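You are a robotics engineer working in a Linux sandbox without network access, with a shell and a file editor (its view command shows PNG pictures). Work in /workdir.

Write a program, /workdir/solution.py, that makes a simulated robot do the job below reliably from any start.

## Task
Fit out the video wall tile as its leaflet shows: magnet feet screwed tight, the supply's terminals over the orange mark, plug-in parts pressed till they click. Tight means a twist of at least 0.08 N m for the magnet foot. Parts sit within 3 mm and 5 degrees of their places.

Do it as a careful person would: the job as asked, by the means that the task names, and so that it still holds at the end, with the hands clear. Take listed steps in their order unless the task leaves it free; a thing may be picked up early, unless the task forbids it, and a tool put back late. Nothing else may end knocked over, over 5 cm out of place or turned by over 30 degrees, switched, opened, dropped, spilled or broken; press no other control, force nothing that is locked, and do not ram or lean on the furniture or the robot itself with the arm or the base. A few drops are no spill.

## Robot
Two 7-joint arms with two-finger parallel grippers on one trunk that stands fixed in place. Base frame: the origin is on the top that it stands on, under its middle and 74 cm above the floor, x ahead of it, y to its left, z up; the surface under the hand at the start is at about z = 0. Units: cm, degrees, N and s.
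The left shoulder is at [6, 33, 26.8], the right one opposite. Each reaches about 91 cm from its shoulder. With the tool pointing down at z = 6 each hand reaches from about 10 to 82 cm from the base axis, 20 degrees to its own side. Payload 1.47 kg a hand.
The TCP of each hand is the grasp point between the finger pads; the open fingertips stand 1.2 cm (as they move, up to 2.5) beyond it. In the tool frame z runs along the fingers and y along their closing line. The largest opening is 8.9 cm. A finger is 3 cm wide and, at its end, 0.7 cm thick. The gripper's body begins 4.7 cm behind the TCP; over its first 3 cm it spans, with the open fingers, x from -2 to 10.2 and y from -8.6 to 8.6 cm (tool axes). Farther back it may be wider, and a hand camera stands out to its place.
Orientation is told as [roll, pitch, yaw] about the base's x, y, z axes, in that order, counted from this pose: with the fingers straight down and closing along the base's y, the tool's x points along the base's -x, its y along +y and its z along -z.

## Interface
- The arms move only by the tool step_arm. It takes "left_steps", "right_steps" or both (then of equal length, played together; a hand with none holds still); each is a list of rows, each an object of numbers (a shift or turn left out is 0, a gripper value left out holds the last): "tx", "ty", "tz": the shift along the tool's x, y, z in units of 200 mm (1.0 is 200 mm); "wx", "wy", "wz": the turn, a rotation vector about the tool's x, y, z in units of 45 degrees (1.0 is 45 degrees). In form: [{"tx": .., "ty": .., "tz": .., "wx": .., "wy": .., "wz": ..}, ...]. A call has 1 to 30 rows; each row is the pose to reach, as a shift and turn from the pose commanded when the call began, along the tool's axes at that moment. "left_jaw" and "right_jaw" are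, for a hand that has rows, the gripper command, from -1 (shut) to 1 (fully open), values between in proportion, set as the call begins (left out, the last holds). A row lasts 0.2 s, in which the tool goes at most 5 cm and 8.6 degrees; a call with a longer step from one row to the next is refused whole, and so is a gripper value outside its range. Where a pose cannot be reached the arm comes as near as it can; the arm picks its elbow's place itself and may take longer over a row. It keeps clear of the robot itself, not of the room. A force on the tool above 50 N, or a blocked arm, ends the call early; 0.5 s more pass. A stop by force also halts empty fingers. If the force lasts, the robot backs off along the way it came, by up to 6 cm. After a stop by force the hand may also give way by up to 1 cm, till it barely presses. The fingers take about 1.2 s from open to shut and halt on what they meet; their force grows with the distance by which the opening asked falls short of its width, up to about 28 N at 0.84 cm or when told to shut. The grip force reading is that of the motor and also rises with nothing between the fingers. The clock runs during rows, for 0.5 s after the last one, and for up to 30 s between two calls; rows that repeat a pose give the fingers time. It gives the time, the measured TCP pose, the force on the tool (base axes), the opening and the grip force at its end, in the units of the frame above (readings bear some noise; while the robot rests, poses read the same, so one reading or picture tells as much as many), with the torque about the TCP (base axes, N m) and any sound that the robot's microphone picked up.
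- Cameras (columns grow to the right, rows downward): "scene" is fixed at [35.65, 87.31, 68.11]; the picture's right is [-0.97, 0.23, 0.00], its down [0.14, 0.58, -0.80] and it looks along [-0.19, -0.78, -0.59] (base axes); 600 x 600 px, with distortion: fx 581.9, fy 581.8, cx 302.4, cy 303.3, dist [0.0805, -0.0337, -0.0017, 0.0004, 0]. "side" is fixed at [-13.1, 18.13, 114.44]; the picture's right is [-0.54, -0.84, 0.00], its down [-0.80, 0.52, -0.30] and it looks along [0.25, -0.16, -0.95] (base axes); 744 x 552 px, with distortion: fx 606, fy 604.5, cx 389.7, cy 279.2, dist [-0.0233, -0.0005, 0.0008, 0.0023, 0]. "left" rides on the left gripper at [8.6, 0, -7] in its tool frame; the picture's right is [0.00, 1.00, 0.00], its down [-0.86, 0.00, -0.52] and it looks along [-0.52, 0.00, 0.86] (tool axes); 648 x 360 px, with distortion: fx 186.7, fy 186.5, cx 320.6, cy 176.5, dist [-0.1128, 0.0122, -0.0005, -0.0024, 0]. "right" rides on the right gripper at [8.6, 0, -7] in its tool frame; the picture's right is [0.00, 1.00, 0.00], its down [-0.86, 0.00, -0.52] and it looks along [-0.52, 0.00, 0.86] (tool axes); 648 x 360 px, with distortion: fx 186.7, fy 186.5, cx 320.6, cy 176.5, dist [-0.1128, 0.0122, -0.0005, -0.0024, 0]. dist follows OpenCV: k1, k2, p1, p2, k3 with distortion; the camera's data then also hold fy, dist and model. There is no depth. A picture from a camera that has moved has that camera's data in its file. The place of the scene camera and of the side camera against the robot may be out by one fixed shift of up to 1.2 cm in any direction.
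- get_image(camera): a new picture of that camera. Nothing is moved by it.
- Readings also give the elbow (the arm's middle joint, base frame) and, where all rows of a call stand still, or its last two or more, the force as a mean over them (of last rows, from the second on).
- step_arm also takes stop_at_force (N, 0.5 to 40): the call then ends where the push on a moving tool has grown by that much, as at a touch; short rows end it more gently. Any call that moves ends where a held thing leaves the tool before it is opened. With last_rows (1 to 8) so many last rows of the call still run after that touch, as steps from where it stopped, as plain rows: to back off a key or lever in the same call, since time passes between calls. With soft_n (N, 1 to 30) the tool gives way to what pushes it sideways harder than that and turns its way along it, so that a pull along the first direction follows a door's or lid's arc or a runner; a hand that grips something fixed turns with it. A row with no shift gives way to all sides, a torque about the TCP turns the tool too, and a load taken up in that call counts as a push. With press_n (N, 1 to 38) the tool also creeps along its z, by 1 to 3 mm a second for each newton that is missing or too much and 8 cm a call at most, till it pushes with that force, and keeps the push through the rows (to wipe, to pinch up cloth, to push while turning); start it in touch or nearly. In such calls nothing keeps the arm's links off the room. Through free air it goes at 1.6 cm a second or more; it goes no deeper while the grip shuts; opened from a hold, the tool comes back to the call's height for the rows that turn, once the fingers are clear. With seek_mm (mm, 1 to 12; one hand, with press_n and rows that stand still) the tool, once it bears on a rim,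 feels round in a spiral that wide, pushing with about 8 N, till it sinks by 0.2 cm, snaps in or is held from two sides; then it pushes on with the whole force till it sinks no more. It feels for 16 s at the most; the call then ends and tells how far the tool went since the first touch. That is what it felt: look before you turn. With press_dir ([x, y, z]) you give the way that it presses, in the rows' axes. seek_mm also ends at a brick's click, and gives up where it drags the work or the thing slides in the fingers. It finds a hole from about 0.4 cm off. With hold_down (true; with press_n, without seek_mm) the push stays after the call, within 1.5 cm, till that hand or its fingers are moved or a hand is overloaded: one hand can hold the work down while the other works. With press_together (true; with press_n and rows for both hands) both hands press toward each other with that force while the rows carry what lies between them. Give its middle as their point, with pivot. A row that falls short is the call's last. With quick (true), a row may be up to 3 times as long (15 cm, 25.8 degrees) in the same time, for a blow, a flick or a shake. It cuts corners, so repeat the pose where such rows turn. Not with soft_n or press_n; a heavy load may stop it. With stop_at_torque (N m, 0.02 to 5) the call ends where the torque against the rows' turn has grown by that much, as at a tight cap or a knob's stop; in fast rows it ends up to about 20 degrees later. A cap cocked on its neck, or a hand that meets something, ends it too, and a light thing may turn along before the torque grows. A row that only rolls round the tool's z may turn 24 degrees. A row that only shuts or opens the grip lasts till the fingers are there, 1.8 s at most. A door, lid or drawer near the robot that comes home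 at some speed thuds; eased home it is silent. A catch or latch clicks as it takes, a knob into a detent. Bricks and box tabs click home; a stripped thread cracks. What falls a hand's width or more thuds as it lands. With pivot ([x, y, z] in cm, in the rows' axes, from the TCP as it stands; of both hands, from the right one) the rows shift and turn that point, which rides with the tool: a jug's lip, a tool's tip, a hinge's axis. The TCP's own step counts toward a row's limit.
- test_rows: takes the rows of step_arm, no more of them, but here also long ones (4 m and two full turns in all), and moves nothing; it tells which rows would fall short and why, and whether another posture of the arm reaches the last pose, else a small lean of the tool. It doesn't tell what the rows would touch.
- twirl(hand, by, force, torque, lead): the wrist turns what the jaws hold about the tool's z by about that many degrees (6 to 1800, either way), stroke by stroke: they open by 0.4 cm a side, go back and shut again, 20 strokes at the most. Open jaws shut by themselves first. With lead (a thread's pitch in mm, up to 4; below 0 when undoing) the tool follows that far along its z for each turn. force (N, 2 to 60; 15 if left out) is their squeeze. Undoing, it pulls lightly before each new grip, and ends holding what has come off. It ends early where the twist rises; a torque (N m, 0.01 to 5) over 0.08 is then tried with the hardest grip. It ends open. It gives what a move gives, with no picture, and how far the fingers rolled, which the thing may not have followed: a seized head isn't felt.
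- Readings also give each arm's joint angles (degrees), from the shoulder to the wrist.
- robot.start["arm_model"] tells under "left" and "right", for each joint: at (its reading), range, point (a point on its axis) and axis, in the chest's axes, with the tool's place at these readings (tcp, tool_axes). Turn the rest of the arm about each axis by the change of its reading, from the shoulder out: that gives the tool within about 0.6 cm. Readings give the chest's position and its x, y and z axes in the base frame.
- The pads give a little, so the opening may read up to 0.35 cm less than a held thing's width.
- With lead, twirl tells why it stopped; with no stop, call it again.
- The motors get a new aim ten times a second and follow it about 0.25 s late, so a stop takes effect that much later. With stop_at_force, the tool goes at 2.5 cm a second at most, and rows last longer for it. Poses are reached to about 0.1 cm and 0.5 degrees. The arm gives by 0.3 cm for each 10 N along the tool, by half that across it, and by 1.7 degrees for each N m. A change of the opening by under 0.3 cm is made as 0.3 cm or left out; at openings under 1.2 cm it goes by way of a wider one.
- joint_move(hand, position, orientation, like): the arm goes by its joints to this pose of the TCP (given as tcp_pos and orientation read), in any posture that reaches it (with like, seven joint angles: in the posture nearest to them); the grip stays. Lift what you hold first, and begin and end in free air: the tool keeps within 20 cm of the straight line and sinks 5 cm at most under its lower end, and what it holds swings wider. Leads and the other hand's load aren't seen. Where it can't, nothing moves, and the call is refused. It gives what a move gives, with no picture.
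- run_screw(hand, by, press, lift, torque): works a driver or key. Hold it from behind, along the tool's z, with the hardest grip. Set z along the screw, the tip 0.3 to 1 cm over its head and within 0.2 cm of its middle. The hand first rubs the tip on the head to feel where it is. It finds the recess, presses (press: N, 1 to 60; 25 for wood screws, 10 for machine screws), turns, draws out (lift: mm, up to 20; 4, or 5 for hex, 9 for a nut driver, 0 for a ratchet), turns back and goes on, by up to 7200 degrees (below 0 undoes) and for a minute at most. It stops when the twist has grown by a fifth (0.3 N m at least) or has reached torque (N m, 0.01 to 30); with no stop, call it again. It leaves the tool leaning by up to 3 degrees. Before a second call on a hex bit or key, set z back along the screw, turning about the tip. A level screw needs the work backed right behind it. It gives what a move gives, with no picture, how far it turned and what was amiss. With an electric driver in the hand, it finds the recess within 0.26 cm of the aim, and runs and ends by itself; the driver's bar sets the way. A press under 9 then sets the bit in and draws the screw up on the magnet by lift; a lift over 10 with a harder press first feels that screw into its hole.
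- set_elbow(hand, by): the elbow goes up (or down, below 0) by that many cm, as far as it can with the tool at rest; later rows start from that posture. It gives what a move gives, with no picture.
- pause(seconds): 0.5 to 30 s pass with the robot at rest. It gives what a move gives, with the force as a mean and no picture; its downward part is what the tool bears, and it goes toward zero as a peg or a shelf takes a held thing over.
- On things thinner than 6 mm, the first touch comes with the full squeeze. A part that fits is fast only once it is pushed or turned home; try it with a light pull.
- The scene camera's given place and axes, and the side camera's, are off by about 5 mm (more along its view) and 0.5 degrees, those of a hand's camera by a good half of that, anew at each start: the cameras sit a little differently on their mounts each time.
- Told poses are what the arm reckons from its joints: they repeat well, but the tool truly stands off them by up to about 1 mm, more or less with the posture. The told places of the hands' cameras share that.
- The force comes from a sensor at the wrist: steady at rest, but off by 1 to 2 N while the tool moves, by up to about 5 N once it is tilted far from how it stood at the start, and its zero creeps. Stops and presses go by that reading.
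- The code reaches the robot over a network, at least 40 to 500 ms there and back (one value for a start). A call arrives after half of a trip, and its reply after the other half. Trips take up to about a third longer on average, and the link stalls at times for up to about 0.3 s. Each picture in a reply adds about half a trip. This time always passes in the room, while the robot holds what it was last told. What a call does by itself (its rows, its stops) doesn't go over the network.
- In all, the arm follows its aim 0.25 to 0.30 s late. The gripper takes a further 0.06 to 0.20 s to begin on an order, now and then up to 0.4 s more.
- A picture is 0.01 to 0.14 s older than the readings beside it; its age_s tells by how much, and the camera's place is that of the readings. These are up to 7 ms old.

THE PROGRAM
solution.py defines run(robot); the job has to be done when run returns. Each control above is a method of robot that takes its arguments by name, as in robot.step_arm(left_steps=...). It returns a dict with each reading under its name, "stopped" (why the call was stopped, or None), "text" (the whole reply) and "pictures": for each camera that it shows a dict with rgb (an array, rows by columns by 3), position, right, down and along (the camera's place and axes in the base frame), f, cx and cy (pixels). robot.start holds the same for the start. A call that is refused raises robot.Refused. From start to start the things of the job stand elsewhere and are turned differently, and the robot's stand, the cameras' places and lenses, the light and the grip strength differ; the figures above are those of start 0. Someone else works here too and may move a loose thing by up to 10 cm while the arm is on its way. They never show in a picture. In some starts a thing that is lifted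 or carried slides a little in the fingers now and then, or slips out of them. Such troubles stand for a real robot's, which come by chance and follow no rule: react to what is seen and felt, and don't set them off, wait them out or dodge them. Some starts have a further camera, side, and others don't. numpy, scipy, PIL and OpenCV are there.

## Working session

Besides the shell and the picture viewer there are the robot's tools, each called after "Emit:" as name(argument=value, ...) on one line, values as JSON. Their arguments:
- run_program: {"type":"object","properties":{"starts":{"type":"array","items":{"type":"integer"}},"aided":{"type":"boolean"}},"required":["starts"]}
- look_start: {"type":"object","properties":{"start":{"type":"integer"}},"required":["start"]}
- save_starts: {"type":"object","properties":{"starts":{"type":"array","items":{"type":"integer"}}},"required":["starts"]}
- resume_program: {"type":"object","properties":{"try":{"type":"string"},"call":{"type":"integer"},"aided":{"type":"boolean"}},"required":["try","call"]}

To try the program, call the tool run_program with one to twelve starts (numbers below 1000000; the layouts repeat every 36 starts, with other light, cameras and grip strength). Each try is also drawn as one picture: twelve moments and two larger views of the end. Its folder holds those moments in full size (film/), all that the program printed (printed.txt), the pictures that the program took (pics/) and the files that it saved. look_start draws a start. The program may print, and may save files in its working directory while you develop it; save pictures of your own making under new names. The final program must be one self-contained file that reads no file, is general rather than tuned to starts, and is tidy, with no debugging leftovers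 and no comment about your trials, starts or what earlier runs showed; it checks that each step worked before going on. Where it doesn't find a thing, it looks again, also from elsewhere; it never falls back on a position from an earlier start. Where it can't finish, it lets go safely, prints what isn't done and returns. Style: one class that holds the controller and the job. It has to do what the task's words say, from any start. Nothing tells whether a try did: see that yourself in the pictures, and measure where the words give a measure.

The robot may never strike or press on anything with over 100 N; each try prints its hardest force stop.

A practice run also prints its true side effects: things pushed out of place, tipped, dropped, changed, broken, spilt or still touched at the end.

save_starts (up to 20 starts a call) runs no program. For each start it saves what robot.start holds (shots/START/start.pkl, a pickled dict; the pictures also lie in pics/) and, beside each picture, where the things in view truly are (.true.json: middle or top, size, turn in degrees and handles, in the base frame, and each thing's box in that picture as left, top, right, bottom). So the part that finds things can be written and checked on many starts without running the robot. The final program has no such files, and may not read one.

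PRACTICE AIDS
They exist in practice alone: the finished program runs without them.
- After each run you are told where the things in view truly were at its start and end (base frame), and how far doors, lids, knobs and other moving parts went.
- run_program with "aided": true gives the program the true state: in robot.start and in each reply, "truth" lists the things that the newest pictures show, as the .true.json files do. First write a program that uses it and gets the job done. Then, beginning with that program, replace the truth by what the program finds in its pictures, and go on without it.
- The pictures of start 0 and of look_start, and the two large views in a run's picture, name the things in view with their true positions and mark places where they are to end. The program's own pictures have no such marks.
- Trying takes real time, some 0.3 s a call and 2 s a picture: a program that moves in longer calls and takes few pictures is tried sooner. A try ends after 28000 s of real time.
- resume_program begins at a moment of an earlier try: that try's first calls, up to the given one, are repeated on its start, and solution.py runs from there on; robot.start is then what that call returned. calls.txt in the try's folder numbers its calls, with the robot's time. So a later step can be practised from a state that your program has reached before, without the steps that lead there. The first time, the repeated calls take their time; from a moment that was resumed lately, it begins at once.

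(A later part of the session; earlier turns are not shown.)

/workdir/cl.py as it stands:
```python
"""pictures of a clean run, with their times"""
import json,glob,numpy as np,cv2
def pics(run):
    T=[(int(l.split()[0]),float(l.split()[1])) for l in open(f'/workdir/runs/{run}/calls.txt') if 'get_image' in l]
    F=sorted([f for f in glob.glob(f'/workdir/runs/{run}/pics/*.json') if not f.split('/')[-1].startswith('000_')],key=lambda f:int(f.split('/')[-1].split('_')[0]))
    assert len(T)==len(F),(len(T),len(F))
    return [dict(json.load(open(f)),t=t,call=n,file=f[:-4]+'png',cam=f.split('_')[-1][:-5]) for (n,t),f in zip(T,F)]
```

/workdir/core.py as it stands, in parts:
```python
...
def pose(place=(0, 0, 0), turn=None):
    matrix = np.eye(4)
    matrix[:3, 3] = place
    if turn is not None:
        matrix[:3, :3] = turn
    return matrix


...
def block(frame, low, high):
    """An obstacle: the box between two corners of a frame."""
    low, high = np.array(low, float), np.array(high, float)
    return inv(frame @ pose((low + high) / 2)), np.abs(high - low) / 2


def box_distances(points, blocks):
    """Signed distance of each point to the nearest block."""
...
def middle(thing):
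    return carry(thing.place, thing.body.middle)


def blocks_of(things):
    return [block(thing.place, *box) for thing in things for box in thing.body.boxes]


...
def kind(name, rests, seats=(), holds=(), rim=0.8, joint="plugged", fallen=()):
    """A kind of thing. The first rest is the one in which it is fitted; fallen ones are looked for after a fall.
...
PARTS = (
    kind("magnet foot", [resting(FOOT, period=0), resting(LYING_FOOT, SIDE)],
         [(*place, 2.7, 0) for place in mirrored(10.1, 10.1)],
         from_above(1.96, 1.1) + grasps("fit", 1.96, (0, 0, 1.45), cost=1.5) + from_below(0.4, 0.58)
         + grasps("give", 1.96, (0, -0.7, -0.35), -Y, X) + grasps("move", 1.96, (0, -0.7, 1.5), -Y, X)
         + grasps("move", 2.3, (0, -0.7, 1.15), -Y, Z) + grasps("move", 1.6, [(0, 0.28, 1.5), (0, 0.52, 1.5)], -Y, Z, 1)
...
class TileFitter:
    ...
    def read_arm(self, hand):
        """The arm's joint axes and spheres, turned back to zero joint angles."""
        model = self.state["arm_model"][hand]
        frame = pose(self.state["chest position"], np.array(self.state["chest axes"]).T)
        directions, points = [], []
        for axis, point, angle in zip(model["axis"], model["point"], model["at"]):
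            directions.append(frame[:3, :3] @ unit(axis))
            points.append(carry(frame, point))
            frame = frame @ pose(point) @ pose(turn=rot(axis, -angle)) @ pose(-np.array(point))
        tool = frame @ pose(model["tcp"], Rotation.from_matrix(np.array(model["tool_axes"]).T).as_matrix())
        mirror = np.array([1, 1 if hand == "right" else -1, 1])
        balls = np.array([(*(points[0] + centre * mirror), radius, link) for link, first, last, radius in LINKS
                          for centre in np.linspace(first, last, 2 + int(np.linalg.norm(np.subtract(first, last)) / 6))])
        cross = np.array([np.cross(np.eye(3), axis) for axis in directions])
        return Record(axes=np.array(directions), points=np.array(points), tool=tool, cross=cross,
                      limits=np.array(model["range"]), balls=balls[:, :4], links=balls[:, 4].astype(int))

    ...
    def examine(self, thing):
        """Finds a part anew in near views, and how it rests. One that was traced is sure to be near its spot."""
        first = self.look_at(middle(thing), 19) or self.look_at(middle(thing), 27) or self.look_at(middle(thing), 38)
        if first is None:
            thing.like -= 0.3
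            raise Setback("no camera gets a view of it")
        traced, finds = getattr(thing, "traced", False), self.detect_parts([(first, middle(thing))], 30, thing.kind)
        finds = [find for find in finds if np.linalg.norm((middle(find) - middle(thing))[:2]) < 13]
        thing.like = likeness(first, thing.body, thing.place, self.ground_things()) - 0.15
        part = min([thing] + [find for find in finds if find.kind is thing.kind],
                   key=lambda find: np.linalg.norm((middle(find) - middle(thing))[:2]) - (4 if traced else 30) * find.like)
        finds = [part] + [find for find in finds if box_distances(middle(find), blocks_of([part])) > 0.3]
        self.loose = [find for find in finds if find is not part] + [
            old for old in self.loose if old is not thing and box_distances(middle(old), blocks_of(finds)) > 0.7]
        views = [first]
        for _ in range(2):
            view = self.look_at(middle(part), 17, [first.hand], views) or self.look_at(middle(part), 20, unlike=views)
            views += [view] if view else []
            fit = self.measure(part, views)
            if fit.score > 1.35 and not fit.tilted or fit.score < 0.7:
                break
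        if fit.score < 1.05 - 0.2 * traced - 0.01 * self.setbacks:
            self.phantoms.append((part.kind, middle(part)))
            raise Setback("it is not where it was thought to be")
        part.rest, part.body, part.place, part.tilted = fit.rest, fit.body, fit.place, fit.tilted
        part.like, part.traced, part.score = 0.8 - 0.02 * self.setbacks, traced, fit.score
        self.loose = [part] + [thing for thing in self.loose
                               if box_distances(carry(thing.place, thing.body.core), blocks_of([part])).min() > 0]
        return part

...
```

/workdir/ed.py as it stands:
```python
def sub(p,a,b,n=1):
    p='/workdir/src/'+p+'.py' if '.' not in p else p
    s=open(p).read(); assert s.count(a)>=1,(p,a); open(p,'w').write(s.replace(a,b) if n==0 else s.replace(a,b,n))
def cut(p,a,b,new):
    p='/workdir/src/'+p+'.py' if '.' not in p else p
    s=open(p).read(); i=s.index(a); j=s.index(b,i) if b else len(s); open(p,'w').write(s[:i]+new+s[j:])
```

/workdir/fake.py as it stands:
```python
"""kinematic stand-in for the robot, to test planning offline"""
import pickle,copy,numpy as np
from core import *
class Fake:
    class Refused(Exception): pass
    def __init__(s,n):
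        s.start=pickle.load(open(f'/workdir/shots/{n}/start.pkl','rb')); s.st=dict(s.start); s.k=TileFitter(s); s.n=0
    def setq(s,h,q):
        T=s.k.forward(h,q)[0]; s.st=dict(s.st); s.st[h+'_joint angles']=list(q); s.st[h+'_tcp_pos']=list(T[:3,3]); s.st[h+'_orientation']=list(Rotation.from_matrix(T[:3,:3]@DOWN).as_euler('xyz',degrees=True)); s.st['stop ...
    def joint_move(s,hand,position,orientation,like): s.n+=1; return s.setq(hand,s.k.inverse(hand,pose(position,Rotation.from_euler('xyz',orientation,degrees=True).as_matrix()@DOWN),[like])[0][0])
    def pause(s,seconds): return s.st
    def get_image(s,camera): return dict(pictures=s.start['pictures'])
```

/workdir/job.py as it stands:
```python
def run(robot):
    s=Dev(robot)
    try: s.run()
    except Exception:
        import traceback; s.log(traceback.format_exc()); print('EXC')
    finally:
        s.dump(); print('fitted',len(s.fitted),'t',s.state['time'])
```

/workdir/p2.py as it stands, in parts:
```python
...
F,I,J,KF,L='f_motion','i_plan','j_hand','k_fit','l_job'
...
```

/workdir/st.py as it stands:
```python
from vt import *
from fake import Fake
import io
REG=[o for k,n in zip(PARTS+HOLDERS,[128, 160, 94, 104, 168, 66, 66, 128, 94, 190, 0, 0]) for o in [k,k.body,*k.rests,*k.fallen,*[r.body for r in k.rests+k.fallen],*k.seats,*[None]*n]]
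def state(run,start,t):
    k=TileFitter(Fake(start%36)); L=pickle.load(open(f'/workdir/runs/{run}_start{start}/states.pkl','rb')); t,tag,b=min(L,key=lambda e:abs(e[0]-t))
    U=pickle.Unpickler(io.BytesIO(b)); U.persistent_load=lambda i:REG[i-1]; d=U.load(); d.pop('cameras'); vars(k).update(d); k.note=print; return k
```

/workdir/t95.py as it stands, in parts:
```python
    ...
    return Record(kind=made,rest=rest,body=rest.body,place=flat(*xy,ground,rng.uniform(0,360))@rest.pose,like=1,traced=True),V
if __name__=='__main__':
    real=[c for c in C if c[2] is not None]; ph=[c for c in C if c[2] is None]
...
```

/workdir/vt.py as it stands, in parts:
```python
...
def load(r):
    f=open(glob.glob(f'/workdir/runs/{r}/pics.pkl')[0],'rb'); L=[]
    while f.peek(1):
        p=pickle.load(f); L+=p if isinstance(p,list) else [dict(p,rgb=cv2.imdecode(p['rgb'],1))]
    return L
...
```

```bash
cd /workdir; export OMP_NUM_THREADS=1 OPENBLAS_NUM_THREADS=1; cat > t99.py <<'E'
import sys
from cl import *
def show(run,pt,t0,t1,dmax,n=8,half=55):
    pt=np.array(pt,float); out=[]
    for p in pics(run):
        if not t0<=p['t']<=t1: continue
        d=pt-p['position']; c=np.array([d@p['right'],d@p['down'],d@p['along']])
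        if c[2]<1 or abs(c[0]/c[2])>1.3 or not -0.9<c[1]/c[2]<0.5 or np.linalg.norm(d)>dmax: continue
        u=cv2.projectPoints(c[None],np.zeros(3),np.zeros(3),np.array([[p['f'],0,p['cx']],[0,p['fy'],p['cy']],[0,0,1]]),np.array(p['dist']))[0][0,0]
        im=cv2.imread(p['file']); x,y=int(np.clip(u[0]-half,0,648-2*half)),int(np.clip(u[1]-half,0,360-2*half))
        o=cv2.resize(im[y:y+2*half,x:x+2*half],(200,200),interpolation=cv2.INTER_CUBIC); cv2.putText(o,f"{p['t']:.0f} d{np.linalg.norm(d):.0f}",(3,14),0,.5,(0,0,255),1); out.append(o)
    out=[out[int(i)] for i in np.linspace(0,len(out)-1,min(n,len(out)))]
    return np.hstack(out+[out[0]*0]*(n-len(out)))
if __name__=='__main__':
    cv2.imwrite('v/a.png',np.vstack([show('084_start216',(34.1,34.1,.7),0,2450,36,7),show('084_start218',(39.5,31.7,.8),0,2400,36,7),show('084_start218',(18.9,21.6,.8),0,2400,36,7)]))
    for run,a,b in(('084_start216',2098,2450),('084_start218',1900,2400)):
        for p in pics(run):
            al=np.array(p['along']); c=np.array(p['position']); r=al-0.36*np.array(p['down']); hit=c-r*(c[2]-1)/r[2]
            if a<p['t']<b and c[2]<26: print(int(p['t']),p['cam'][0],np.int32(hit[:2]),end='; ')
        print()
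E
python3 t99.py
```

```text
2180 r [27 -1]; 2191 r [21  0]; 2194 r [17  0]; 2208 r [30 -1]; 2219 r [30 -7]; 2360 r [33 34]; 2363 r [33 34]; 2378 l [39 39]; 2405 r [35 -9]; 2407 r [40 -9]; 2431 r [38  1]; 
1979 r [ 28 -14]; 1983 r [ 31 -15]; 1990 r [28 -9]; 1995 r [ 31 -10]; 2017 r [10 28]; 2064 r [18 21]; 2069 r [18 21]; 2079 r [23 17]; 2105 l [48 10]; 2108 l [53 12]; 2134 l [ 30 -19]; 2330 r [15 -6]; 2335 r [15 -6]; 2340 r [16  0]; 2358 r [ 41 -19]; 2398 r [20  5]; 
```

View /workdir/v/a.png

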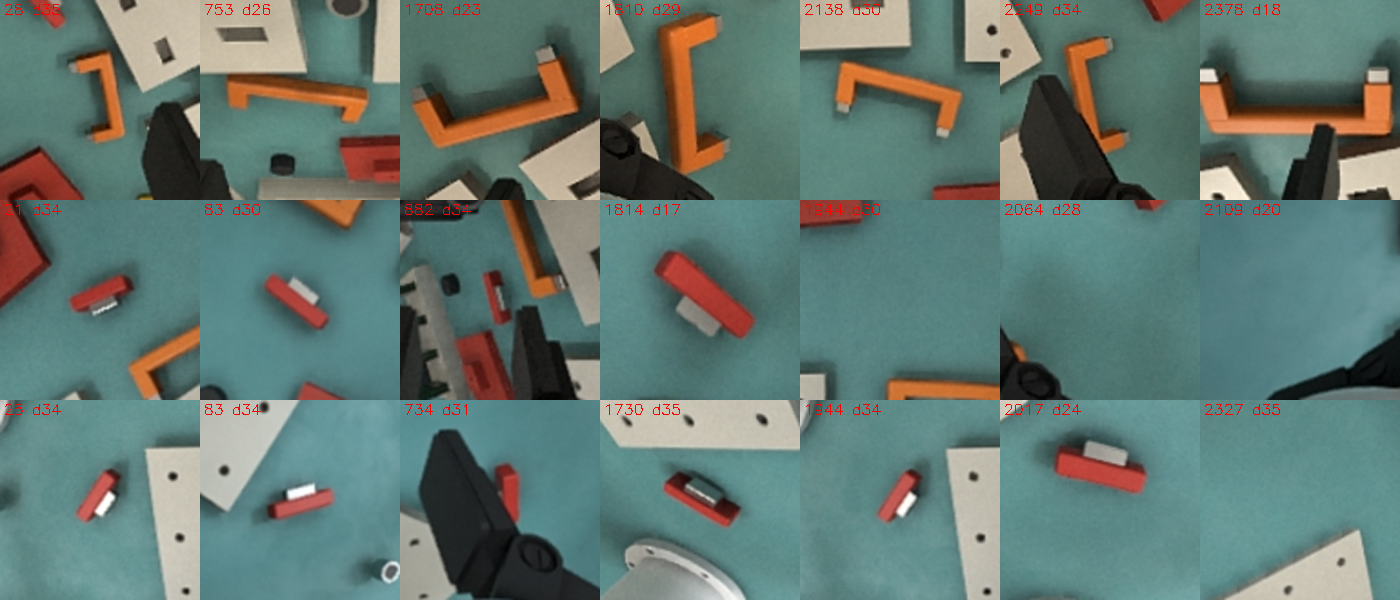

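```bash
cd /workdir; export OMP_NUM_THREADS=1 OPENBLAS_NUM_THREADS=1; cat > t100.py <<'E'
from st import *
def states(run):
    for t,tag,b in pickle.load(open(f'{run}/states.pkl','rb')):
        U=pickle.Unpickler(io.BytesIO(b)); U.persistent_load=lambda i:REG[i-1]; yield t,tag,U.load()
for run in sorted(glob.glob('runs/07[49]_*')+glob.glob('runs/08[23]_*')):
    S=list(states(run)); F=open(f'{run}/pics.pkl','rb'); truth={}
    P=[]
    while F.peek(1): p=pickle.load(F); P.append((p['rd']['time'],p['truth']))
    names={m.name for m in PARTS}
    T0={(t['name'],*np.round(t['centre'])):t for tt,tr in P if tt<S[0][0] for t in tr if t['name'] in names}
    for key,t in T0.items():
        c=np.array(t['centre']); last=max(tt for tt,tr in P for u in tr if u['name']==t['name'] and np.linalg.norm(u['centre']-c)<.5); prev=None
        for tt,tag,d in S:
            if tt>last or tag!='advance': continue
            near=[o for o in d['loose'] if np.linalg.norm((middle(o)-c)[:2])<2.5 or box_distances(middle(o),[block(pose(c),-np.array(t['size'])*0-1,np.ones(3))])<5 and t['name'][0]=='c']
            ok=[o for o in near if o.kind.name==t['name']]
            if not ok:
                print(run[5:],t['name'],c,'missing at',round(tt),'before',prev,'now',[(o.kind.name,round(o.like,2)) for o in near]); break
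            prev=round(ok[0].like,2)
E
python3 t100.py
```

```text
074_start168 power supply [ 19.  -26.5   1.5] missing at 1102 before 0.76 now []
074_start169 power supply [ 32.9 -34.9   1.5] missing at 1528 before 0.86 now []
074_start175 carrying handle [10.3  7.3  0.7] missing at 922 before 0.89 now [('side lock', 0.67), ('side lock', 0.71)]
074_start175 hub board [ 16.1 -25.5   0.9] missing at 991 before 0.65 now []
074_start179 hub cover [ 47.2 -50.9   1.5] missing at 1068 before 0.91 now []
074_start179 carrying handle [46.9 19.7  0.7] missing at 1731 before 0.88 now [('side lock', 0.66), ('locating pin', 0.59)]
079_start182 side lock [18.9 21.6  0.8] missing at 1082 before 0.74 now [('locating pin', 0.6)]
079_start184 carrying handle [40.6 31.5  0.7] missing at 570 before 0.85 now [('side lock', 0.67)]
082_start192 power outlet [ 36.3 -48.9   1.4] missing at 65 before None now [('magnet foot', 0.61)]
082_start203 side lock [  7.7 -15.3   0.8] missing at 944 before 0.72 now [('magnet foot', 0.52), ('magnet foot', 0.33)]
083_start208 side lock [11.6  4.5  0.8] missing at 1215 before 0.87 now [('locating pin', 0.58)]
083_start211 carrying handle [10.3  7.3  0.7] missing at 300 before 0.81 now [('side lock', 0.68)]
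083_start215 hub cover [ 47.2 -50.9   1.5] missing at 1114 before 0.91 now []
```

```bash
cd /workdir; export OMP_NUM_THREADS=1 OPENBLAS_NUM_THREADS=1; cat > e9.py <<'E'
from ed import *
sub('h_find','''        finds = [part] + [find for find in finds if box_distances(middle(find), blocks_of([part])) > 0.3]
''','''        rivals = [old for old in self.loose if old is not thing]
        finds = [part] + [find for find in finds if box_distances(middle(find), blocks_of([part])) > 0.3
                          and not any(old.kind is not find.kind and old.like > find.like
                                      and box_distances(middle(old), blocks_of([find])) < 0.7 for old in rivals)]
''')
sub('h_find','''        self.loose = [find for find in finds if find is not part] + [
            old for old in self.loose if old is not thing and box_distances(middle(old), blocks_of(finds)) > 0.7]
''','''        self.loose = finds[1:] + [old for old in rivals if box_distances(middle(old), blocks_of(finds)) > 0.7]
''')
E
python3 e9.py; diff -r src_bak12 src | grep '^[<>]' | cut -c1-150 | tail -75; cat build.py; python3 build.py job.py
```

```text
> # Turns that point the axis of a round part every way.
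> TUMBLES = [rot("z", yaw) @ rot("x", angle) for angle in range(0, 181, 30)
>            for yaw in np.linspace(0, 360, 1 + int(9 * np.sin(np.radians(angle))), endpoint=False)]
> SHADED_FOOT = shape(drum("silver", 0.2, 0, 0.7), drum("silver", 0.98, 0.7, 0.71), drum("dark", 0.98, 0.71, 2.28),
>                     drum("silver", 0.98, 2.28, 2.29), drum("dark", 0.68, 2.29, 2.3))
<         finds = [part] + [find for find in finds if box_distances(middle(find), blocks_of([part])) > 0.3]
<         self.loose = [find for find in finds if find is not part] + [
<             old for old in self.loose if old is not thing and box_distances(middle(old), blocks_of(finds)) > 0.7]
>         rivals = [old for old in self.loose if old is not thing]
>         finds = [part] + [find for find in finds if box_distances(middle(find), blocks_of([part])) > 0.3
>                           and not any(old.kind is not find.kind and old.like > find.like
>                                       and box_distances(middle(old), blocks_of([find])) < 0.7 for old in rivals)]
>         self.loose = finds[1:] + [old for old in rivals if box_distances(middle(old), blocks_of(finds)) > 0.7]
<         part.rest, part.body, part.place, part.tilted = fit.rest, fit.rest.body, fit.place, fit.tilted
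>         part.rest, part.body, part.place, part.tilted = fit.rest, fit.body, fit.place, fit.tilted
>     def tumbles(self, part, sight, solid):
>         """Poses of a round part, turned every way and let down along a line of sight till something bears it.
> 
>         Each comes with the rest that is most like it.
>         """
>         body, centre = part.body, middle(part)
>         line = centre + np.outer(np.arange(6, 0, -0.15) - centre[2], sight / sight[2])
>         solid = [item for item in solid if box_distances(centre, [item]) < 6]
>         for turn in TUMBLES:
>             points = line[:, None] + (body.points[::2] - body.middle) @ turn.T
>             free = np.minimum(box_distances(points, solid), points[..., 2]).min(1) > -0.2
>             yield (min(self.rests_of(part.kind), key=lambda rest: abs(rest.pose[2, 2] - turn[2, 2])),
>                    pose(line[max(free.argmin() - 1, 0)] - turn @ body.middle, turn))
> 
<         def tried(rest, place, freedom, tilted=False):
<             place, support = align(rest.body, place, views, freedom, place[:3, :3] if tilted else np.eye(3),
>         def tried(rest, place, freedom, tilted=False, body=None):
>             body = body or rest.body
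>             place, support = align(body, place, views, freedom, place[:3, :3] if tilted else np.eye(3),
<                 place, support = align(rest.body, pose(-sight * drop / sight[2]) @ place, views,
>                 place, support = align(body, pose(-sight * drop / sight[2]) @ place, views,
<             looks = np.mean([likeness(view, rest.body, place, known) for view in views])
<             points = carry(place, rest.body.points)
>             looks = np.mean([likeness(view, body, place, known) for view in views])
>             points = carry(place, body.points)
<             core = carry(place, rest.body.core)
>             core = carry(place, body.core)
<             return Record(rest=rest, place=place, tilted=tilted,
>             return Record(rest=rest, body=body, place=place, tilted=tilted,
>         if len(part.kind.turns) > 2 and part.kind.name in self.upset and max(trial.score for trial in trials) < 1.15:
>             # The look of a foot's shiny side depends on what it mirrors.
>             bodies = (LYING_FOOT, SHADED_FOOT) if part.kind.joint == "screwed" else (part.body,)
>             trials += [tried(rest, place, freedom, True, body)
>                        for rest, place in self.tumbles(part, sight, solid) for body in bodies]
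import sys,glob,ast,re
src=''.join(open(f).read() for f in sorted(glob.glob('/workdir/src/*.py')))
open('/workdir/core.py','w').write(src)
if len(sys.argv)>1: src+='\n'+open('/workdir/dev.py').read()+'\n'+open(sys.argv[1]).read()
else:
    drop=set()
    for n in ast.walk(ast.parse(src)):
        if isinstance(n,ast.Expr) and ast.unparse(n).startswith('self.note('): drop|=set(range(n.lineno,n.end_lineno+1))
    src=''.join(l for i,l in enumerate(src.splitlines(True),1) if i not in drop)
    src=re.sub(r'\n{4,}','\n\n\n',src); src=re.sub(r'\n{3,}(    # ---)',r'\n\n\1',src)
    assert 'note(' not in src
open('/workdir/solution.py','w').write(src)
compile(src,'solution.py','exec')
```

Emit:
run_program(starts=[228,229,230,231,232,233,234,235,236,238,239,240], aided=true)

```text
start 228: the program ran to its end; ended at 2587 s after 1179 calls; force stops 0; side effects: none; picture: runs/086_start228/film.png
truly, at the start (base frame, cm): power supply middle [12.5, -16.9, 1.5], turned -111.0 degrees; hub cover middle [45.1, -27.0, 1.5], turned -102.0 degrees; magnet foot middle [38.2, 42.1, 1.2], turned 168.0 degrees; magnet foot middle [21.4, 35.1, 1.0], turned -90.0 degrees; magnet foot middle [20.1, 12.1, 1.2], turned 179.0 degrees; magnet foot middle [19.4, 33.2, 1.2], turned 101.0 degrees; locating pin middle [19.1, 16.3, 0.7], turned 68.0 degrees; locating pin middle [20.2, 3.2, 0.7], turned -165.0 degrees; side lock middle [13.4, 17.5, 0.8], turned 61.0 degrees; side lock middle [35.4, 16.6, 0.8], turned 107.0 degrees; power inlet middle [61.7, -36.4, 1.4], turned -20.0 degrees; power outlet middle [36.3, -48.9, 1.4], turned 102.0 degrees; carrying handle middle [46.9, 30.8, 2.6], turned -84.0 degrees; hub board middle [27.4, -22.4, 0.9], turned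 -79.0 degrees; receiving card middle [56.9, -26.4, 0.8], turned 126.0 degrees; narrow led module middle [39.7, 65.0, 6.4], turned -90.0 degrees
truly, at the end (base frame, cm): power supply middle [31.2, 1.0, 3.9], turned -90.0 degrees; hub cover middle [37.9, 0.9, 3.9], turned 90.0 degrees; magnet foot middle [46.6, 11.1, 3.9], turned -65.0 degrees; magnet foot middle [26.4, 11.1, 3.9], turned 94.0 degrees; magnet foot middle [26.4, -9.1, 3.9], turned -71.0 degrees; magnet foot middle [46.6, -9.1, 3.9], turned -117.0 degrees; locating pin middle [47.1, -4.2, 4.1], turned -180.0 degrees; locating pin middle [47.0, 6.2, 4.1], turned 166.0 degrees; side lock middle [36.5, -9.2, 3.7], turned -90.0 degrees; side lock middle [36.5, 11.2, 3.7], turned 90.0 degrees; power inlet middle [26.3, 5.6, 4.0], turned 100.0 degrees; power outlet middle [26.3, -3.6, 4.0], turned 177.0 degrees; carrying handle middle [43.5, 1.0, 4.7], turned -90.0 degrees; hub board middle [37.9, 1.0, 3.4], turned -90.0 degrees; receiving card middle [37.9, 1.0, 4.1], turned -90.0 degrees; narrow led module middle [28.9, 65.0, 6.4], turned -90.0 degrees
fitted 15 t 2586.7

start 229: the program ran to its end; ended at 2123 s after 1106 calls; force stops 0; side effects: none; picture: runs/086_start229/film.png
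truly, at the start (base frame, cm): power supply middle [30.5, -69.9, 1.5], turned 120.0 degrees; hub cover middle [17.9, -49.5, 1.5], turned 2.0 degrees; magnet foot middle [10.2, -17.0, 1.2], turned -37.0 degrees; magnet foot middle [18.6, -20.2, 1.2], turned -83.0 degrees; magnet foot middle [27.7, -13.2, 1.2], turned -149.0 degrees; magnet foot middle [54.3, -5.5, 1.2], turned -99.0 degrees; locating pin middle [20.7, -37.1, 0.6], turned 128.0 degrees; locating pin middle [9.2, -12.5, 0.7], turned -158.0 degrees; side lock middle [41.4, 10.5, 0.8], turned 88.0 degrees; side lock middle [13.6, 5.8, 0.8], turned -54.0 degrees; power inlet middle [32.5, -48.3, 1.4], turned 106.0 degrees; power outlet middle [40.5, -50.2, 1.4], turned -68.0 degrees; carrying handle middle [40.3, -12.6, 0.7], turned 176.0 degrees; hub board middle [49.4, -71.2, 0.9], turned -17.0 degrees; receiving card middle [52.0, -58.8, 0.8], turned 12.0 degrees; lock holder middle [43.5, -2.0, 0.7], turned -90.0 degrees
truly, at the end (base frame, cm): power supply middle [31.2, -28.9, 3.9], turned -90.0 degrees; hub cover middle [37.9, -28.9, 3.9], turned 90.0 degrees; magnet foot middle [26.3, -18.9, 3.9], turned 17.0 degrees; magnet foot middle [26.3, -39.1, 3.9], turned 73.0 degrees; magnet foot middle [46.5, -18.9, 3.9], turned -5.0 degrees; magnet foot middle [46.5, -39.1, 3.9], turned -99.0 degrees; locating pin middle [46.9, -23.8, 4.1], turned -79.0 degrees; locating pin middle [47.0, -34.2, 4.1], turned 171.0 degrees; side lock middle [36.4, -18.8, 3.7], turned -90.0 degrees; side lock middle [36.4, -39.2, 3.7], turned 90.0 degrees; power inlet middle [26.2, -24.4, 4.0], turned 16.0 degrees; power outlet middle [26.2, -33.6, 4.0], turned -173.0 degrees; carrying handle middle [43.4, -29.0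, 4.7], turned 90.0 degrees; hub board middle [37.8, -29.0, 3.4], turned -90.0 degrees; receiving card middle [37.9, -28.9, 4.1], turned 91.0 degrees; pillar base middle [34.0, 54.0, 2.1], turned -90.0 degrees
fitted 15 t 2122.7

start 230: the program ran to its end; ended at 2401 s after 1239 calls; force stops 0; side effects: none; picture: runs/086_start230/film.png
truly, at the start (base frame, cm): power supply middle [11.4, -10.6, 1.5], turned -140.0 degrees; hub cover middle [41.7, -27.6, 1.5], turned -84.0 degrees; magnet foot middle [28.3, 35.5, 1.2], turned 3.0 degrees; magnet foot middle [12.3, 10.0, 1.2], turned -99.0 degrees; magnet foot middle [18.7, 30.5, 1.2], turned 39.0 degrees; magnet foot middle [42.7, 13.3, 1.2], turned -2.0 degrees; locating pin middle [37.3, 38.6, 0.7], turned -4.0 degrees; locating pin middle [29.7, 11.4, 0.7], turned 141.0 degrees; side lock middle [47.6, 39.4, 0.8], turned 27.0 degrees; side lock middle [15.1, 2.1, 0.8], turned -31.0 degrees; power inlet middle [19.7, -52.1, 1.4], turned -18.0 degrees; power outlet middle [53.5, -37.9, 1.4], turned -114.0 degrees; carrying handle middle [54.7, 27.6, 0.7], turned 86.0 degrees; hub board middle [28.1, -39.9, 0.9], turned -130.0 degrees; receiving card middle [47.8, -53.1, 0.8], turned 83.0 degrees; tile leaflet middle [62.0, -2.8, 13.3], turned -92.0 degrees
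truly, at the end (base frame, cm): power supply middle [31.2, -3.9, 3.9], turned -90.0 degrees; hub cover middle [37.8, -3.9, 3.9], turned -90.0 degrees; magnet foot middle [46.6, 6.1, 3.9], turned -163.0 degrees; magnet foot middle [26.4, 6.1, 3.9], turned -95.0 degrees; magnet foot middle [26.4, -14.1, 3.9], turned -178.0 degrees; magnet foot middle [46.6, -14.1, 3.9], turned -68.0 degrees; locating pin middle [47.1, -9.2, 4.1], turned -33.0 degrees; locating pin middle [47.1, 1.2, 4.1], turned 173.0 degrees; side lock middle [36.5, 6.2, 3.7], turned 90.0 degrees; side lock middle [36.5, -14.2, 3.7], turned 90.0 degrees; power inlet middle [26.3, 0.6, 4.0], turned -61.0 degrees; power outlet middle [26.3, -8.6, 4.0], turned 172.0 degrees; carrying handle middle [43.5, -4.0, 4.7], turned 90.0 degrees; hub board middle [37.9, -4.0, 3.4], turned 90.0 degrees; receiving card middle [37.9, -4.0, 4.0], turned 90.0 degrees; narrow led module middle [28.9, 60.0, 6.4], turned -90.0 degrees
fitted 15 t 2401.2

start 231: the program ran to its end; ended at 2403 s after 1298 calls; force stops 0; side effects: none; picture: runs/086_start231/film.png
truly, at the start (base frame, cm): power supply middle [57.3, -42.5, 1.5], turned -10.0 degrees; hub cover middle [11.0, -49.1, 1.5], turned -33.0 degrees; magnet foot middle [10.7, 2.7, 1.2], turned -38.0 degrees; magnet foot middle [32.5, 26.7, 1.2], turned -129.0 degrees; magnet foot middle [8.9, 10.7, 1.2], turned -163.0 degrees; magnet foot middle [22.0, 28.7, 1.2], turned 176.0 degrees; locating pin middle [33.4, 2.9, 0.7], turned -180.0 degrees; locating pin middle [44.3, 3.6, 0.7], turned 95.0 degrees; side lock middle [12.2, 19.8, 0.8], turned 71.0 degrees; side lock middle [38.7, 27.6, 0.8], turned -9.0 degrees; power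 inlet middle [13.5, -22.7, 1.4], turned -80.0 degrees; power outlet middle [33.5, -47.2, 1.4], turned 137.0 degrees; carrying handle middle [42.1, 13.0, 2.6], turned -90.0 degrees; hub board middle [32.4, -33.6, 0.9], turned -39.0 degrees; receiving card middle [45.3, -57.8, 0.8], turned 29.0 degrees; lock holder middle [38.5, 13.0, 0.7], turned -90.0 degrees
truly, at the end (base frame, cm): power supply middle [26.2, -14.0, 3.9], turned -90.0 degrees; hub cover middle [32.9, -14.0, 3.9], turned -90.0 degrees; magnet foot middle [41.6, -3.9, 3.9], turned 16.0 degrees; magnet foot middle [21.3, -24.1, 3.9], turned -167.0 degrees; magnet foot middle [41.5, -24.1, 3.9], turned -20.0 degrees; magnet foot middle [21.4, -3.9, 3.9], turned -87.0 degrees; locating pin middle [42.1, -8.8, 4.1], turned -170.0 degrees; locating pin middle [42.0, -19.2, 4.1], turned 19.0 degrees; side lock middle [31.4, -24.2, 3.7], turned -90.0 degrees; side lock middle [31.5, -3.8, 3.7], turned -90.0 degrees; power inlet middle [21.3, -9.4, 4.0], turned 85.0 degrees; power outlet middle [21.3, -18.6, 4.0], turned 88.0 degrees; carrying handle middle [38.5, -14.0, 4.7], turned -90.0 degrees; hub board middle [32.9, -14.0, 3.4], turned -90.0 degrees; receiving card middle [32.9, -14.0, 4.1], turned 90.0 degrees; narrow led module middle [23.9, 50.0, 6.4], turned -90.0 degrees
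fitted 15 t 2402.8

start 232: the program ran to its end; ended at 3043 s after 1410 calls; force stops 0; side effects: none; picture: runs/086_start232/film.png
truly, at the start (base frame, cm): power supply middle [23.3, -37.3, 1.5], turned -128.0 degrees; hub cover middle [35.7, -37.7, 1.5], turned -92.0 degrees; magnet foot middle [12.1, 17.1, 1.2], turned -115.0 degrees; magnet foot middle [29.6, 5.1, 1.2], turned 60.0 degrees; magnet foot middle [15.8, 19.3, 1.0], turned 87.0 degrees; magnet foot middle [30.7, 27.1, 1.2], turned 97.0 degrees; locating pin middle [7.3, 21.8, 0.7], turned -82.0 degrees; locating pin middle [13.1, 5.1, 0.7], turned -21.0 degrees; side lock middle [30.1, 18.1, 0.8], turned -177.0 degrees; side lock middle [6.6, -8.5, 0.8], turned -18.0 degrees; power inlet middle [56.7, -53.1, 1.4], turned 113.0 degrees; power outlet middle [47.0, -43.8, 1.4], turned -175.0 degrees; carrying handle middle [49.9, 17.0, 0.7], turned -82.0 degrees; hub board middle [34.3, -61.1, 0.9], turned 175.0 degrees; receiving card middle [42.0, -52.2, 0.8], turned 142.0 degrees; lock holder middle [38.5, 13.0, 0.7], turned -90.0 degrees
truly, at the end (base frame, cm): power supply middle [26.2, -14.0, 3.9], turned -90.0 degrees; hub cover middle [32.9, -14.1, 3.9], turned 90.0 degrees; magnet foot middle [41.6, -24.2, 3.9], turned 12.0 degrees; magnet foot middle [41.6, -4.0, 3.9], turned -26.0 degrees; magnet foot middle [21.4, -24.1, 3.9], turned -5.0 degrees; magnet foot middle [21.4, -3.9, 3.9], turned -164.0 degrees; locating pin middle [42.1, -8.9, 4.1], turned -11.0 degrees; locating pin middle [42.1, -19.3, 4.1], turned 56.0 degrees; side lock middle [31.5, -24.3, 3.7], turned 90.0 degrees; side lock middle [31.5, -3.9, 3.7], turned 90.0 degrees;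 power inlet middle [21.3, -9.4, 4.0], turned 78.0 degrees; power outlet middle [21.3, -18.6, 4.0], turned -70.0 degrees; carrying handle middle [38.5, -14.1, 4.7], turned 90.0 degrees; hub board middle [32.9, -14.1, 3.4], turned -90.0 degrees; receiving card middle [32.9, -14.1, 4.0], turned -90.0 degrees; narrow led module middle [23.9, 50.0, 6.4], turned -90.0 degrees
fitted 15 t 3042.9

start 233: the program ran to its end; ended at 1973 s after 1070 calls; force stops 0; side effects: none; picture: runs/086_start233/film.png
truly, at the start (base frame, cm): power supply middle [20.5, -24.1, 1.5], turned -88.0 degrees; hub cover middle [33.6, -22.3, 1.5], turned -95.0 degrees; magnet foot middle [31.4, 41.7, 1.2], turned -92.0 degrees; magnet foot middle [23.4, 18.4, 1.2], turned -19.0 degrees; magnet foot middle [32.2, 17.2, 1.0], turned 170.0 degrees; magnet foot middle [19.1, 20.5, 1.2], turned 178.0 degrees; locating pin middle [19.7, 12.7, 0.7], turned 92.0 degrees; locating pin middle [54.8, 35.8, 0.7], turned 75.0 degrees; side lock middle [43.3, 18.2, 0.8], turned -87.0 degrees; side lock middle [40.0, 40.3, 0.8], turned 143.0 degrees; power inlet middle [41.1, -17.7, 1.4], turned -123.0 degrees; power outlet middle [48.8, -25.3, 1.4], turned -141.0 degrees; carrying handle middle [10.8, 11.7, 0.7], turned -156.0 degrees; hub board middle [56.7, -36.3, 0.9], turned -17.0 degrees; receiving card middle [61.3, -45.2, 0.8], turned -22.0 degrees; tile leaflet middle [62.4, 1.0, 13.3], turned -90.0 degrees
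truly, at the end (base frame, cm): power supply middle [31.2, 1.1, 3.9], turned -90.0 degrees; hub cover middle [37.9, 1.1, 3.9], turned -90.0 degrees; magnet foot middle [26.4, -9.1, 3.9], turned 154.0 degrees; magnet foot middle [46.6, -9.0, 3.9], turned 3.0 degrees; magnet foot middle [26.4, 11.1, 3.9], turned -117.0 degrees; magnet foot middle [46.6, 11.2, 3.9], turned 96.0 degrees; locating pin middle [47.0, -4.1, 4.1], turned 172.0 degrees; locating pin middle [47.1, 6.3, 4.1], turned 173.0 degrees; side lock middle [36.5, 11.2, 3.7], turned -90.0 degrees; side lock middle [36.5, -9.2, 3.7], turned -90.0 degrees; power inlet middle [26.3, 5.6, 4.0], turned -151.0 degrees; power outlet middle [26.3, -3.6, 4.0], turned 129.0 degrees; carrying handle middle [43.5, 1.1, 4.7], turned 90.0 degrees; hub board middle [37.9, 1.0, 3.4], turned 90.0 degrees; receiving card middle [37.9, 1.0, 4.1], turned 89.0 degrees; narrow led module middle [28.9, 65.0, 6.4], turned -90.0 degrees
fitted 15 t 1972.9

start 234: the program ran to its end; ended at 2366 s after 1287 calls; force stops 0; side effects: none; picture: runs/086_start234/film.png
truly, at the start (base frame, cm): power supply middle [11.5, -17.5, 1.5], turned 53.0 degrees; hub cover middle [31.8, -33.4, 1.5], turned -59.0 degrees; magnet foot middle [34.8, 34.1, 1.2], turned 162.0 degrees; magnet foot middle [34.4, 19.5, 1.2], turned -1.0 degrees; magnet foot middle [45.6, 44.3, 1.2], turned -36.0 degrees; magnet foot middle [19.1, 31.6, 1.2], turned 131.0 degrees; locating pin middle [10.6, 12.7, 0.7], turned -175.0 degrees; locating pin middle [31.2, 17.3, 0.7], turned 62.0 degrees; side lock middle [58.9, 30.8, 0.8], turned 69.0 degrees; side lock middle [10.2, -0.1, 0.8], turned 118.0 degrees; power inlet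 middle [43.1, -24.9, 1.4], turned 6.0 degrees; power outlet middle [44.9, -19.1, 1.4], turned 21.0 degrees; carrying handle middle [45.2, 17.1, 0.7], turned -178.0 degrees; hub board middle [46.4, -50.5, 0.9], turned -165.0 degrees; receiving card middle [53.3, -27.7, 0.8], turned -150.0 degrees; video wall tile middle [36.5, 1.0, 2.2], turned -90.0 degrees
truly, at the end (base frame, cm): power supply middle [31.2, 1.0, 3.9], turned -90.0 degrees; hub cover middle [37.9, 1.0, 3.9], turned -90.0 degrees; magnet foot middle [46.5, 11.1, 3.9], turned 52.0 degrees; magnet foot middle [46.5, -9.1, 3.9], turned -52.0 degrees; magnet foot middle [26.3, 11.1, 3.9], turned -177.0 degrees; magnet foot middle [26.3, -9.1, 3.9], turned -170.0 degrees; locating pin middle [47.0, 6.2, 4.1], turned 173.0 degrees; locating pin middle [47.0, -4.2, 4.1], turned -146.0 degrees; side lock middle [36.4, -9.2, 3.7], turned -90.0 degrees; side lock middle [36.4, 11.2, 3.7], turned -90.0 degrees; power inlet middle [26.2, 5.6, 4.0], turned 81.0 degrees; power outlet middle [26.2, -3.6, 4.0], turned 81.0 degrees; carrying handle middle [43.4, 1.0, 4.7], turned 90.0 degrees; hub board middle [37.8, 1.0, 3.4], turned -90.0 degrees; receiving card middle [37.8, 1.0, 4.0], turned 90.0 degrees; narrow led module middle [28.9, 65.0, 6.4], turned -90.0 degrees
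fitted 15 t 2366.1

start 235: the program ran to its end; ended at 2251 s after 1249 calls; force stops 0; side effects: none; picture: runs/086_start235/film.png
truly, at the start (base frame, cm): power supply middle [14.2, -15.3, 1.5], turned -96.0 degrees; hub cover middle [40.7, -45.0, 1.5], turned 162.0 degrees; magnet foot middle [62.6, 27.4, 1.2], turned 111.0 degrees; magnet foot middle [36.3, 17.8, 1.2], turned -39.0 degrees; magnet foot middle [12.3, 3.0, 1.2], turned -135.0 degrees; magnet foot middle [18.6, 14.0, 1.2], turned 78.0 degrees; locating pin middle [19.2, 30.9, 0.7], turned 79.0 degrees; locating pin middle [25.4, 15.7, 0.6], turned 68.0 degrees; side lock middle [39.7, 39.8, 0.8], turned -128.0 degrees; side lock middle [27.0, 43.2, 0.8], turned -86.0 degrees; power inlet middle [23.2, -23.7, 1.4], turned -95.0 degrees; power outlet middle [43.0, -23.9, 1.4], turned -172.0 degrees; carrying handle middle [51.1, 30.1, 2.1], turned 86.0 degrees; hub board middle [52.2, -27.5, 0.9], turned -22.0 degrees; receiving card middle [40.6, -32.8, 0.8], turned 25.0 degrees; video wall tile middle [36.5, 1.0, 2.2], turned -90.0 degrees
truly, at the end (base frame, cm): power supply middle [31.3, 1.1, 3.9], turned -90.0 degrees; hub cover middle [37.9, 1.0, 3.9], turned -90.0 degrees; magnet foot middle [46.6, 11.1, 3.9], turned 157.0 degrees; magnet foot middle [46.6, -9.1, 3.9], turned -120.0 degrees; magnet foot middle [26.4, -9.1, 3.9], turned -21.0 degrees; magnet foot middle [26.4, 11.1, 3.9], turned 62.0 degrees; locating pin middle [47.1, -4.1, 4.1], turned 31.0 degrees; locating pin middle [47.0, 6.2, 4.1], turned 10.0 degrees; side lock middle [36.5, -9.2, 3.7], turned -90.0 degrees; side lock middle [36.5, 11.2, 3.7], turned -90.0 degrees; power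 inlet middle [26.3, 5.6, 4.0], turned -126.0 degrees; power outlet middle [26.3, -3.6, 4.0], turned -22.0 degrees; carrying handle middle [43.5, 1.0, 4.7], turned -90.0 degrees; hub board middle [37.9, 1.0, 3.4], turned 90.0 degrees; receiving card middle [37.9, 1.0, 4.0], turned 90.0 degrees; narrow led module middle [28.9, 65.0, 6.4], turned -90.0 degrees
fitted 15 t 2250.9

start 236: the program ran to its end; ended at 2738 s after 1512 calls; force stops 0; side effects: none; picture: runs/086_start236/film.png
truly, at the start (base frame, cm): power supply middle [38.3, -45.0, 1.5], turned -96.0 degrees; hub cover middle [41.0, -27.4, 1.5], turned -104.0 degrees; magnet foot middle [22.0, 35.3, 1.2], turned 52.0 degrees; magnet foot middle [28.2, 13.0, 1.2], turned 85.0 degrees; magnet foot middle [32.5, 37.7, 1.2], turned -118.0 degrees; magnet foot middle [12.6, -0.6, 1.2], turned -78.0 degrees; locating pin middle [28.7, 34.2, 0.7], turned 96.0 degrees; locating pin middle [41.7, 32.2, 0.7], turned 75.0 degrees; side lock middle [10.3, -7.4, 0.8], turned 114.0 degrees; side lock middle [56.6, 24.1, 0.8], turned -131.0 degrees; power inlet middle [62.9, -35.7, 1.4], turned 56.0 degrees; power outlet middle [48.1, -54.1, 1.4], turned 106.0 degrees; carrying handle middle [8.2, 19.3, 0.7], turned -42.0 degrees; hub board middle [25.0, -29.7, 0.9], turned -169.0 degrees; receiving card middle [6.9, -20.7, 0.8], turned -37.0 degrees; tile leaflet middle [57.2, -4.2, 13.3], turned -90.0 degrees
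truly, at the end (base frame, cm): power supply middle [26.2, -4.0, 3.9], turned -90.0 degrees; hub cover middle [32.9, -4.0, 3.9], turned -90.0 degrees; magnet foot middle [41.6, 6.1, 3.9], turned -166.0 degrees; magnet foot middle [41.5, -14.1, 3.9], turned 163.0 degrees; magnet foot middle [21.4, 6.1, 3.9], turned -37.0 degrees; magnet foot middle [21.3, -14.1, 3.9], turned -49.0 degrees; locating pin middle [42.0, 1.2, 4.1], turned 14.0 degrees; locating pin middle [41.9, -9.2, 4.1], turned -150.0 degrees; side lock middle [31.5, 6.2, 3.7], turned 90.0 degrees; side lock middle [31.4, -14.2, 3.7], turned -90.0 degrees; power inlet middle [21.3, 0.6, 4.0], turned -155.0 degrees; power outlet middle [21.3, -8.6, 4.0], turned -29.0 degrees; carrying handle middle [38.5, -4.0, 4.7], turned 90.0 degrees; hub board middle [32.9, -4.0, 3.4], turned -90.0 degrees; receiving card middle [32.9, -4.0, 4.1], turned -90.0 degrees; narrow led module middle [23.9, 60.0, 6.4], turned -90.0 degrees
fitted 15 t 2737.8

start 238: the program ran to its end; ended at 2074 s after 1106 calls; force stops 0; side effects: none; picture: runs/086_start238/film.png
truly, at the start (base frame, cm): power supply middle [45.3, -71.0, 1.5], turned 52.0 degrees; hub cover middle [16.6, -68.2, 1.5], turned 173.0 degrees; magnet foot middle [19.3, -44.6, 1.2], turned -161.0 degrees; magnet foot middle [40.1, 2.4, 1.2], turned 92.0 degrees; magnet foot middle [35.3, -0.5, 1.2], turned -79.0 degrees; magnet foot middle [13.3, -20.9, 1.2], turned 176.0 degrees; locating pin middle [13.9, -12.7, 0.7], turned 94.0 degrees; locating pin middle [55.5, -13.7, 0.7], turned 62.0 degrees; side lock middle [35.9, -15.3, 0.8], turned -6.0 degrees; side lock middle [43.0, -23.4, 0.8], turned 82.0 degrees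; power inlet middle [34.9, -58.9, 1.4], turned -156.0 degrees; power outlet middle [48.5, -83.0, 1.4], turned -8.0 degrees; carrying handle middle [50.7, 3.2, 0.7], turned 26.0 degrees; hub board middle [10.9, -45.6, 0.9], turned -99.0 degrees; receiving card middle [62.3, -68.4, 0.8], turned -95.0 degrees; lock holder middle [43.5, -12.0, 0.7], turned -90.0 degrees
truly, at the end (base frame, cm): power supply middle [31.2, -38.9, 3.9], turned -90.0 degrees; hub cover middle [37.9, -38.9, 3.9], turned -90.0 degrees; magnet foot middle [46.5, -28.8, 3.9], turned -158.0 degrees; magnet foot middle [46.5, -49.0, 3.9], turned -96.0 degrees; magnet foot middle [26.3, -49.1, 3.9], turned 171.0 degrees; magnet foot middle [26.3, -28.9, 3.9], turned 173.0 degrees; locating pin middle [47.0, -33.7, 4.2], turned -84.0 degrees; locating pin middle [47.0, -44.1, 4.2], turned -160.0 degrees; side lock middle [36.4, -49.1, 3.7], turned 90.0 degrees; side lock middle [36.4, -28.7, 3.7], turned 90.0 degrees; power inlet middle [26.2, -34.4, 4.0], turned 115.0 degrees; power outlet middle [26.2, -43.6, 4.0], turned 173.0 degrees; carrying handle middle [43.4, -38.9, 4.7], turned -90.0 degrees; hub board middle [37.8, -38.9, 3.4], turned -90.0 degrees; receiving card middle [37.8, -39.0, 4.0], turned -90.0 degrees; corner post middle [37.3, 62.0, 7.5], turned -90.0 degrees
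fitted 15 t 2073.5

start 239: the program ran to its end; ended at 2420 s after 1206 calls; force stops 0; side effects: none; picture: runs/086_start239/film.png
truly, at the start (base frame, cm): power supply middle [18.0, -45.8, 1.5], turned -81.0 degrees; hub cover middle [37.5, -58.0, 1.5], turned -85.0 degrees; magnet foot middle [35.6, -13.7, 1.0], turned -177.0 degrees; magnet foot middle [18.9, -24.6, 1.2], turned -139.0 degrees; magnet foot middle [12.8, -20.8, 1.2], turned 135.0 degrees; magnet foot middle [7.0, -5.8, 1.2], turned 27.0 degrees; locating pin middle [28.4, 1.9, 2.0], turned 13.0 degrees; locating pin middle [23.0, -4.3, 0.7], turned 92.0 degrees; side lock middle [16.9, 8.4, 0.8], turned 81.0 degrees; side lock middle [7.7, -15.3, 0.8], turned -106.0 degrees; power inlet middle [39.6, -76.4, 1.4], turned 11.0 degrees; power outlet middle [31.0, -72.2, 1.4], turned 44.0 degrees; carrying handle middle [56.1, 3.5, 0.7], turned -39.0 degrees; hub board middle [60.0, -67.9, 0.9], turned -114.0 degrees; receiving card middle [29.0, -63.5, 0.8], turned 98.0 degrees; lock holder middle [43.5, -2.0, 0.7], turned -90.0 degrees
truly, at the end (base frame, cm): power supply middle [31.2, -29.0, 3.9], turned -90.0 degrees; hub cover middle [37.9, -29.0, 3.9], turned -90.0 degrees; magnet foot middle [26.4, -39.1, 3.9], turned -91.0 degrees; magnet foot middle [46.6, -39.1, 3.9], turned 31.0 degrees; magnet foot middle [26.4, -18.9, 3.9], turned 127.0 degrees; magnet foot middle [46.6, -18.9, 3.9], turned 133.0 degrees; locating pin middle [47.0, -34.2, 4.1], turned 127.0 degrees; locating pin middle [47.1, -23.8, 4.1], turned -6.0 degrees; side lock middle [36.5, -18.8, 3.7], turned 90.0 degrees; side lock middle [36.5, -39.2, 3.7], turned 90.0 degrees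; power inlet middle [26.3, -24.4, 4.0], turned 175.0 degrees; power outlet middle [26.3, -33.6, 4.0], turned -151.0 degrees; carrying handle middle [43.5, -29.0, 4.7], turned -90.0 degrees; hub board middle [37.9, -29.0, 3.4], turned 90.0 degrees; receiving card middle [37.9, -29.0, 4.1], turned 90.0 degrees; corner post middle [37.3, 72.0, 7.5], turned -90.0 degrees
fitted 15 t 2420.3

start 240: the program ran to its end; ended at 2076 s after 1054 calls; force stops 0; side effects: none; picture: runs/086_start240/film.png
truly, at the start (base frame, cm): power supply middle [19.0, -26.5, 1.5], turned -35.0 degrees; hub cover middle [41.7, -28.5, 1.5], turned -92.0 degrees; magnet foot middle [18.0, 31.0, 1.2], turned 123.0 degrees; magnet foot middle [43.6, 17.5, 1.2], turned -89.0 degrees; magnet foot middle [28.1, 39.7, 1.2], turned -30.0 degrees; magnet foot middle [17.6, 21.2, 1.2], turned 109.0 degrees; locating pin middle [21.7, 4.8, 0.8], turned -158.0 degrees; locating pin middle [34.1, 40.6, 0.7], turned 9.0 degrees; side lock middle [46.9, 42.7, 0.8], turned 70.0 degrees; side lock middle [57.0, 27.9, 0.8], turned 114.0 degrees; power inlet middle [52.0, -28.2, 1.4], turned -19.0 degrees; power outlet middle [51.6, -35.2, 1.4], turned -103.0 degrees; carrying handle middle [58.2, 37.3, 0.7], turned -84.0 degrees; hub board middle [32.5, -23.0, 0.9], turned -92.0 degrees; receiving card middle [40.1, -43.9, 0.8], turned 64.0 degrees; video wall tile middle [36.5, 1.0, 2.2], turned -90.0 degrees
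truly, at the end (base frame, cm): power supply middle [31.2, 1.0, 3.9], turned -90.0 degrees; hub cover middle [37.9, 0.9, 3.9], turned -90.0 degrees; magnet foot middle [46.5, 11.0, 3.9], turned -102.0 degrees; magnet foot middle [26.3, 11.0, 3.9], turned -27.0 degrees; magnet foot middle [26.3, -9.2, 3.9], turned 15.0 degrees; magnet foot middle [46.5, -9.2, 3.9], turned -39.0 degrees; locating pin middle [47.0, -4.3, 4.1], turned 10.0 degrees; locating pin middle [47.0, 6.1, 4.1], turned 168.0 degrees; side lock middle [36.4, 11.1, 3.7], turned -91.0 degrees; side lock middle [36.4, -9.3, 3.7], turned -90.0 degrees; power inlet middle [26.2, 5.5, 4.0], turned 56.0 degrees; power outlet middle [26.2, -3.7, 4.0], turned 152.0 degrees; carrying handle middle [43.4, 0.9, 4.7], turned 90.0 degrees; hub board middle [37.8, 0.9, 3.4], turned -90.0 degrees; receiving card middle [37.8, 0.9, 4.0], turned 90.0 degrees; narrow led module middle [28.9, 65.0, 6.4], turned -90.0 degrees
fitted 15 t 2075.5
```

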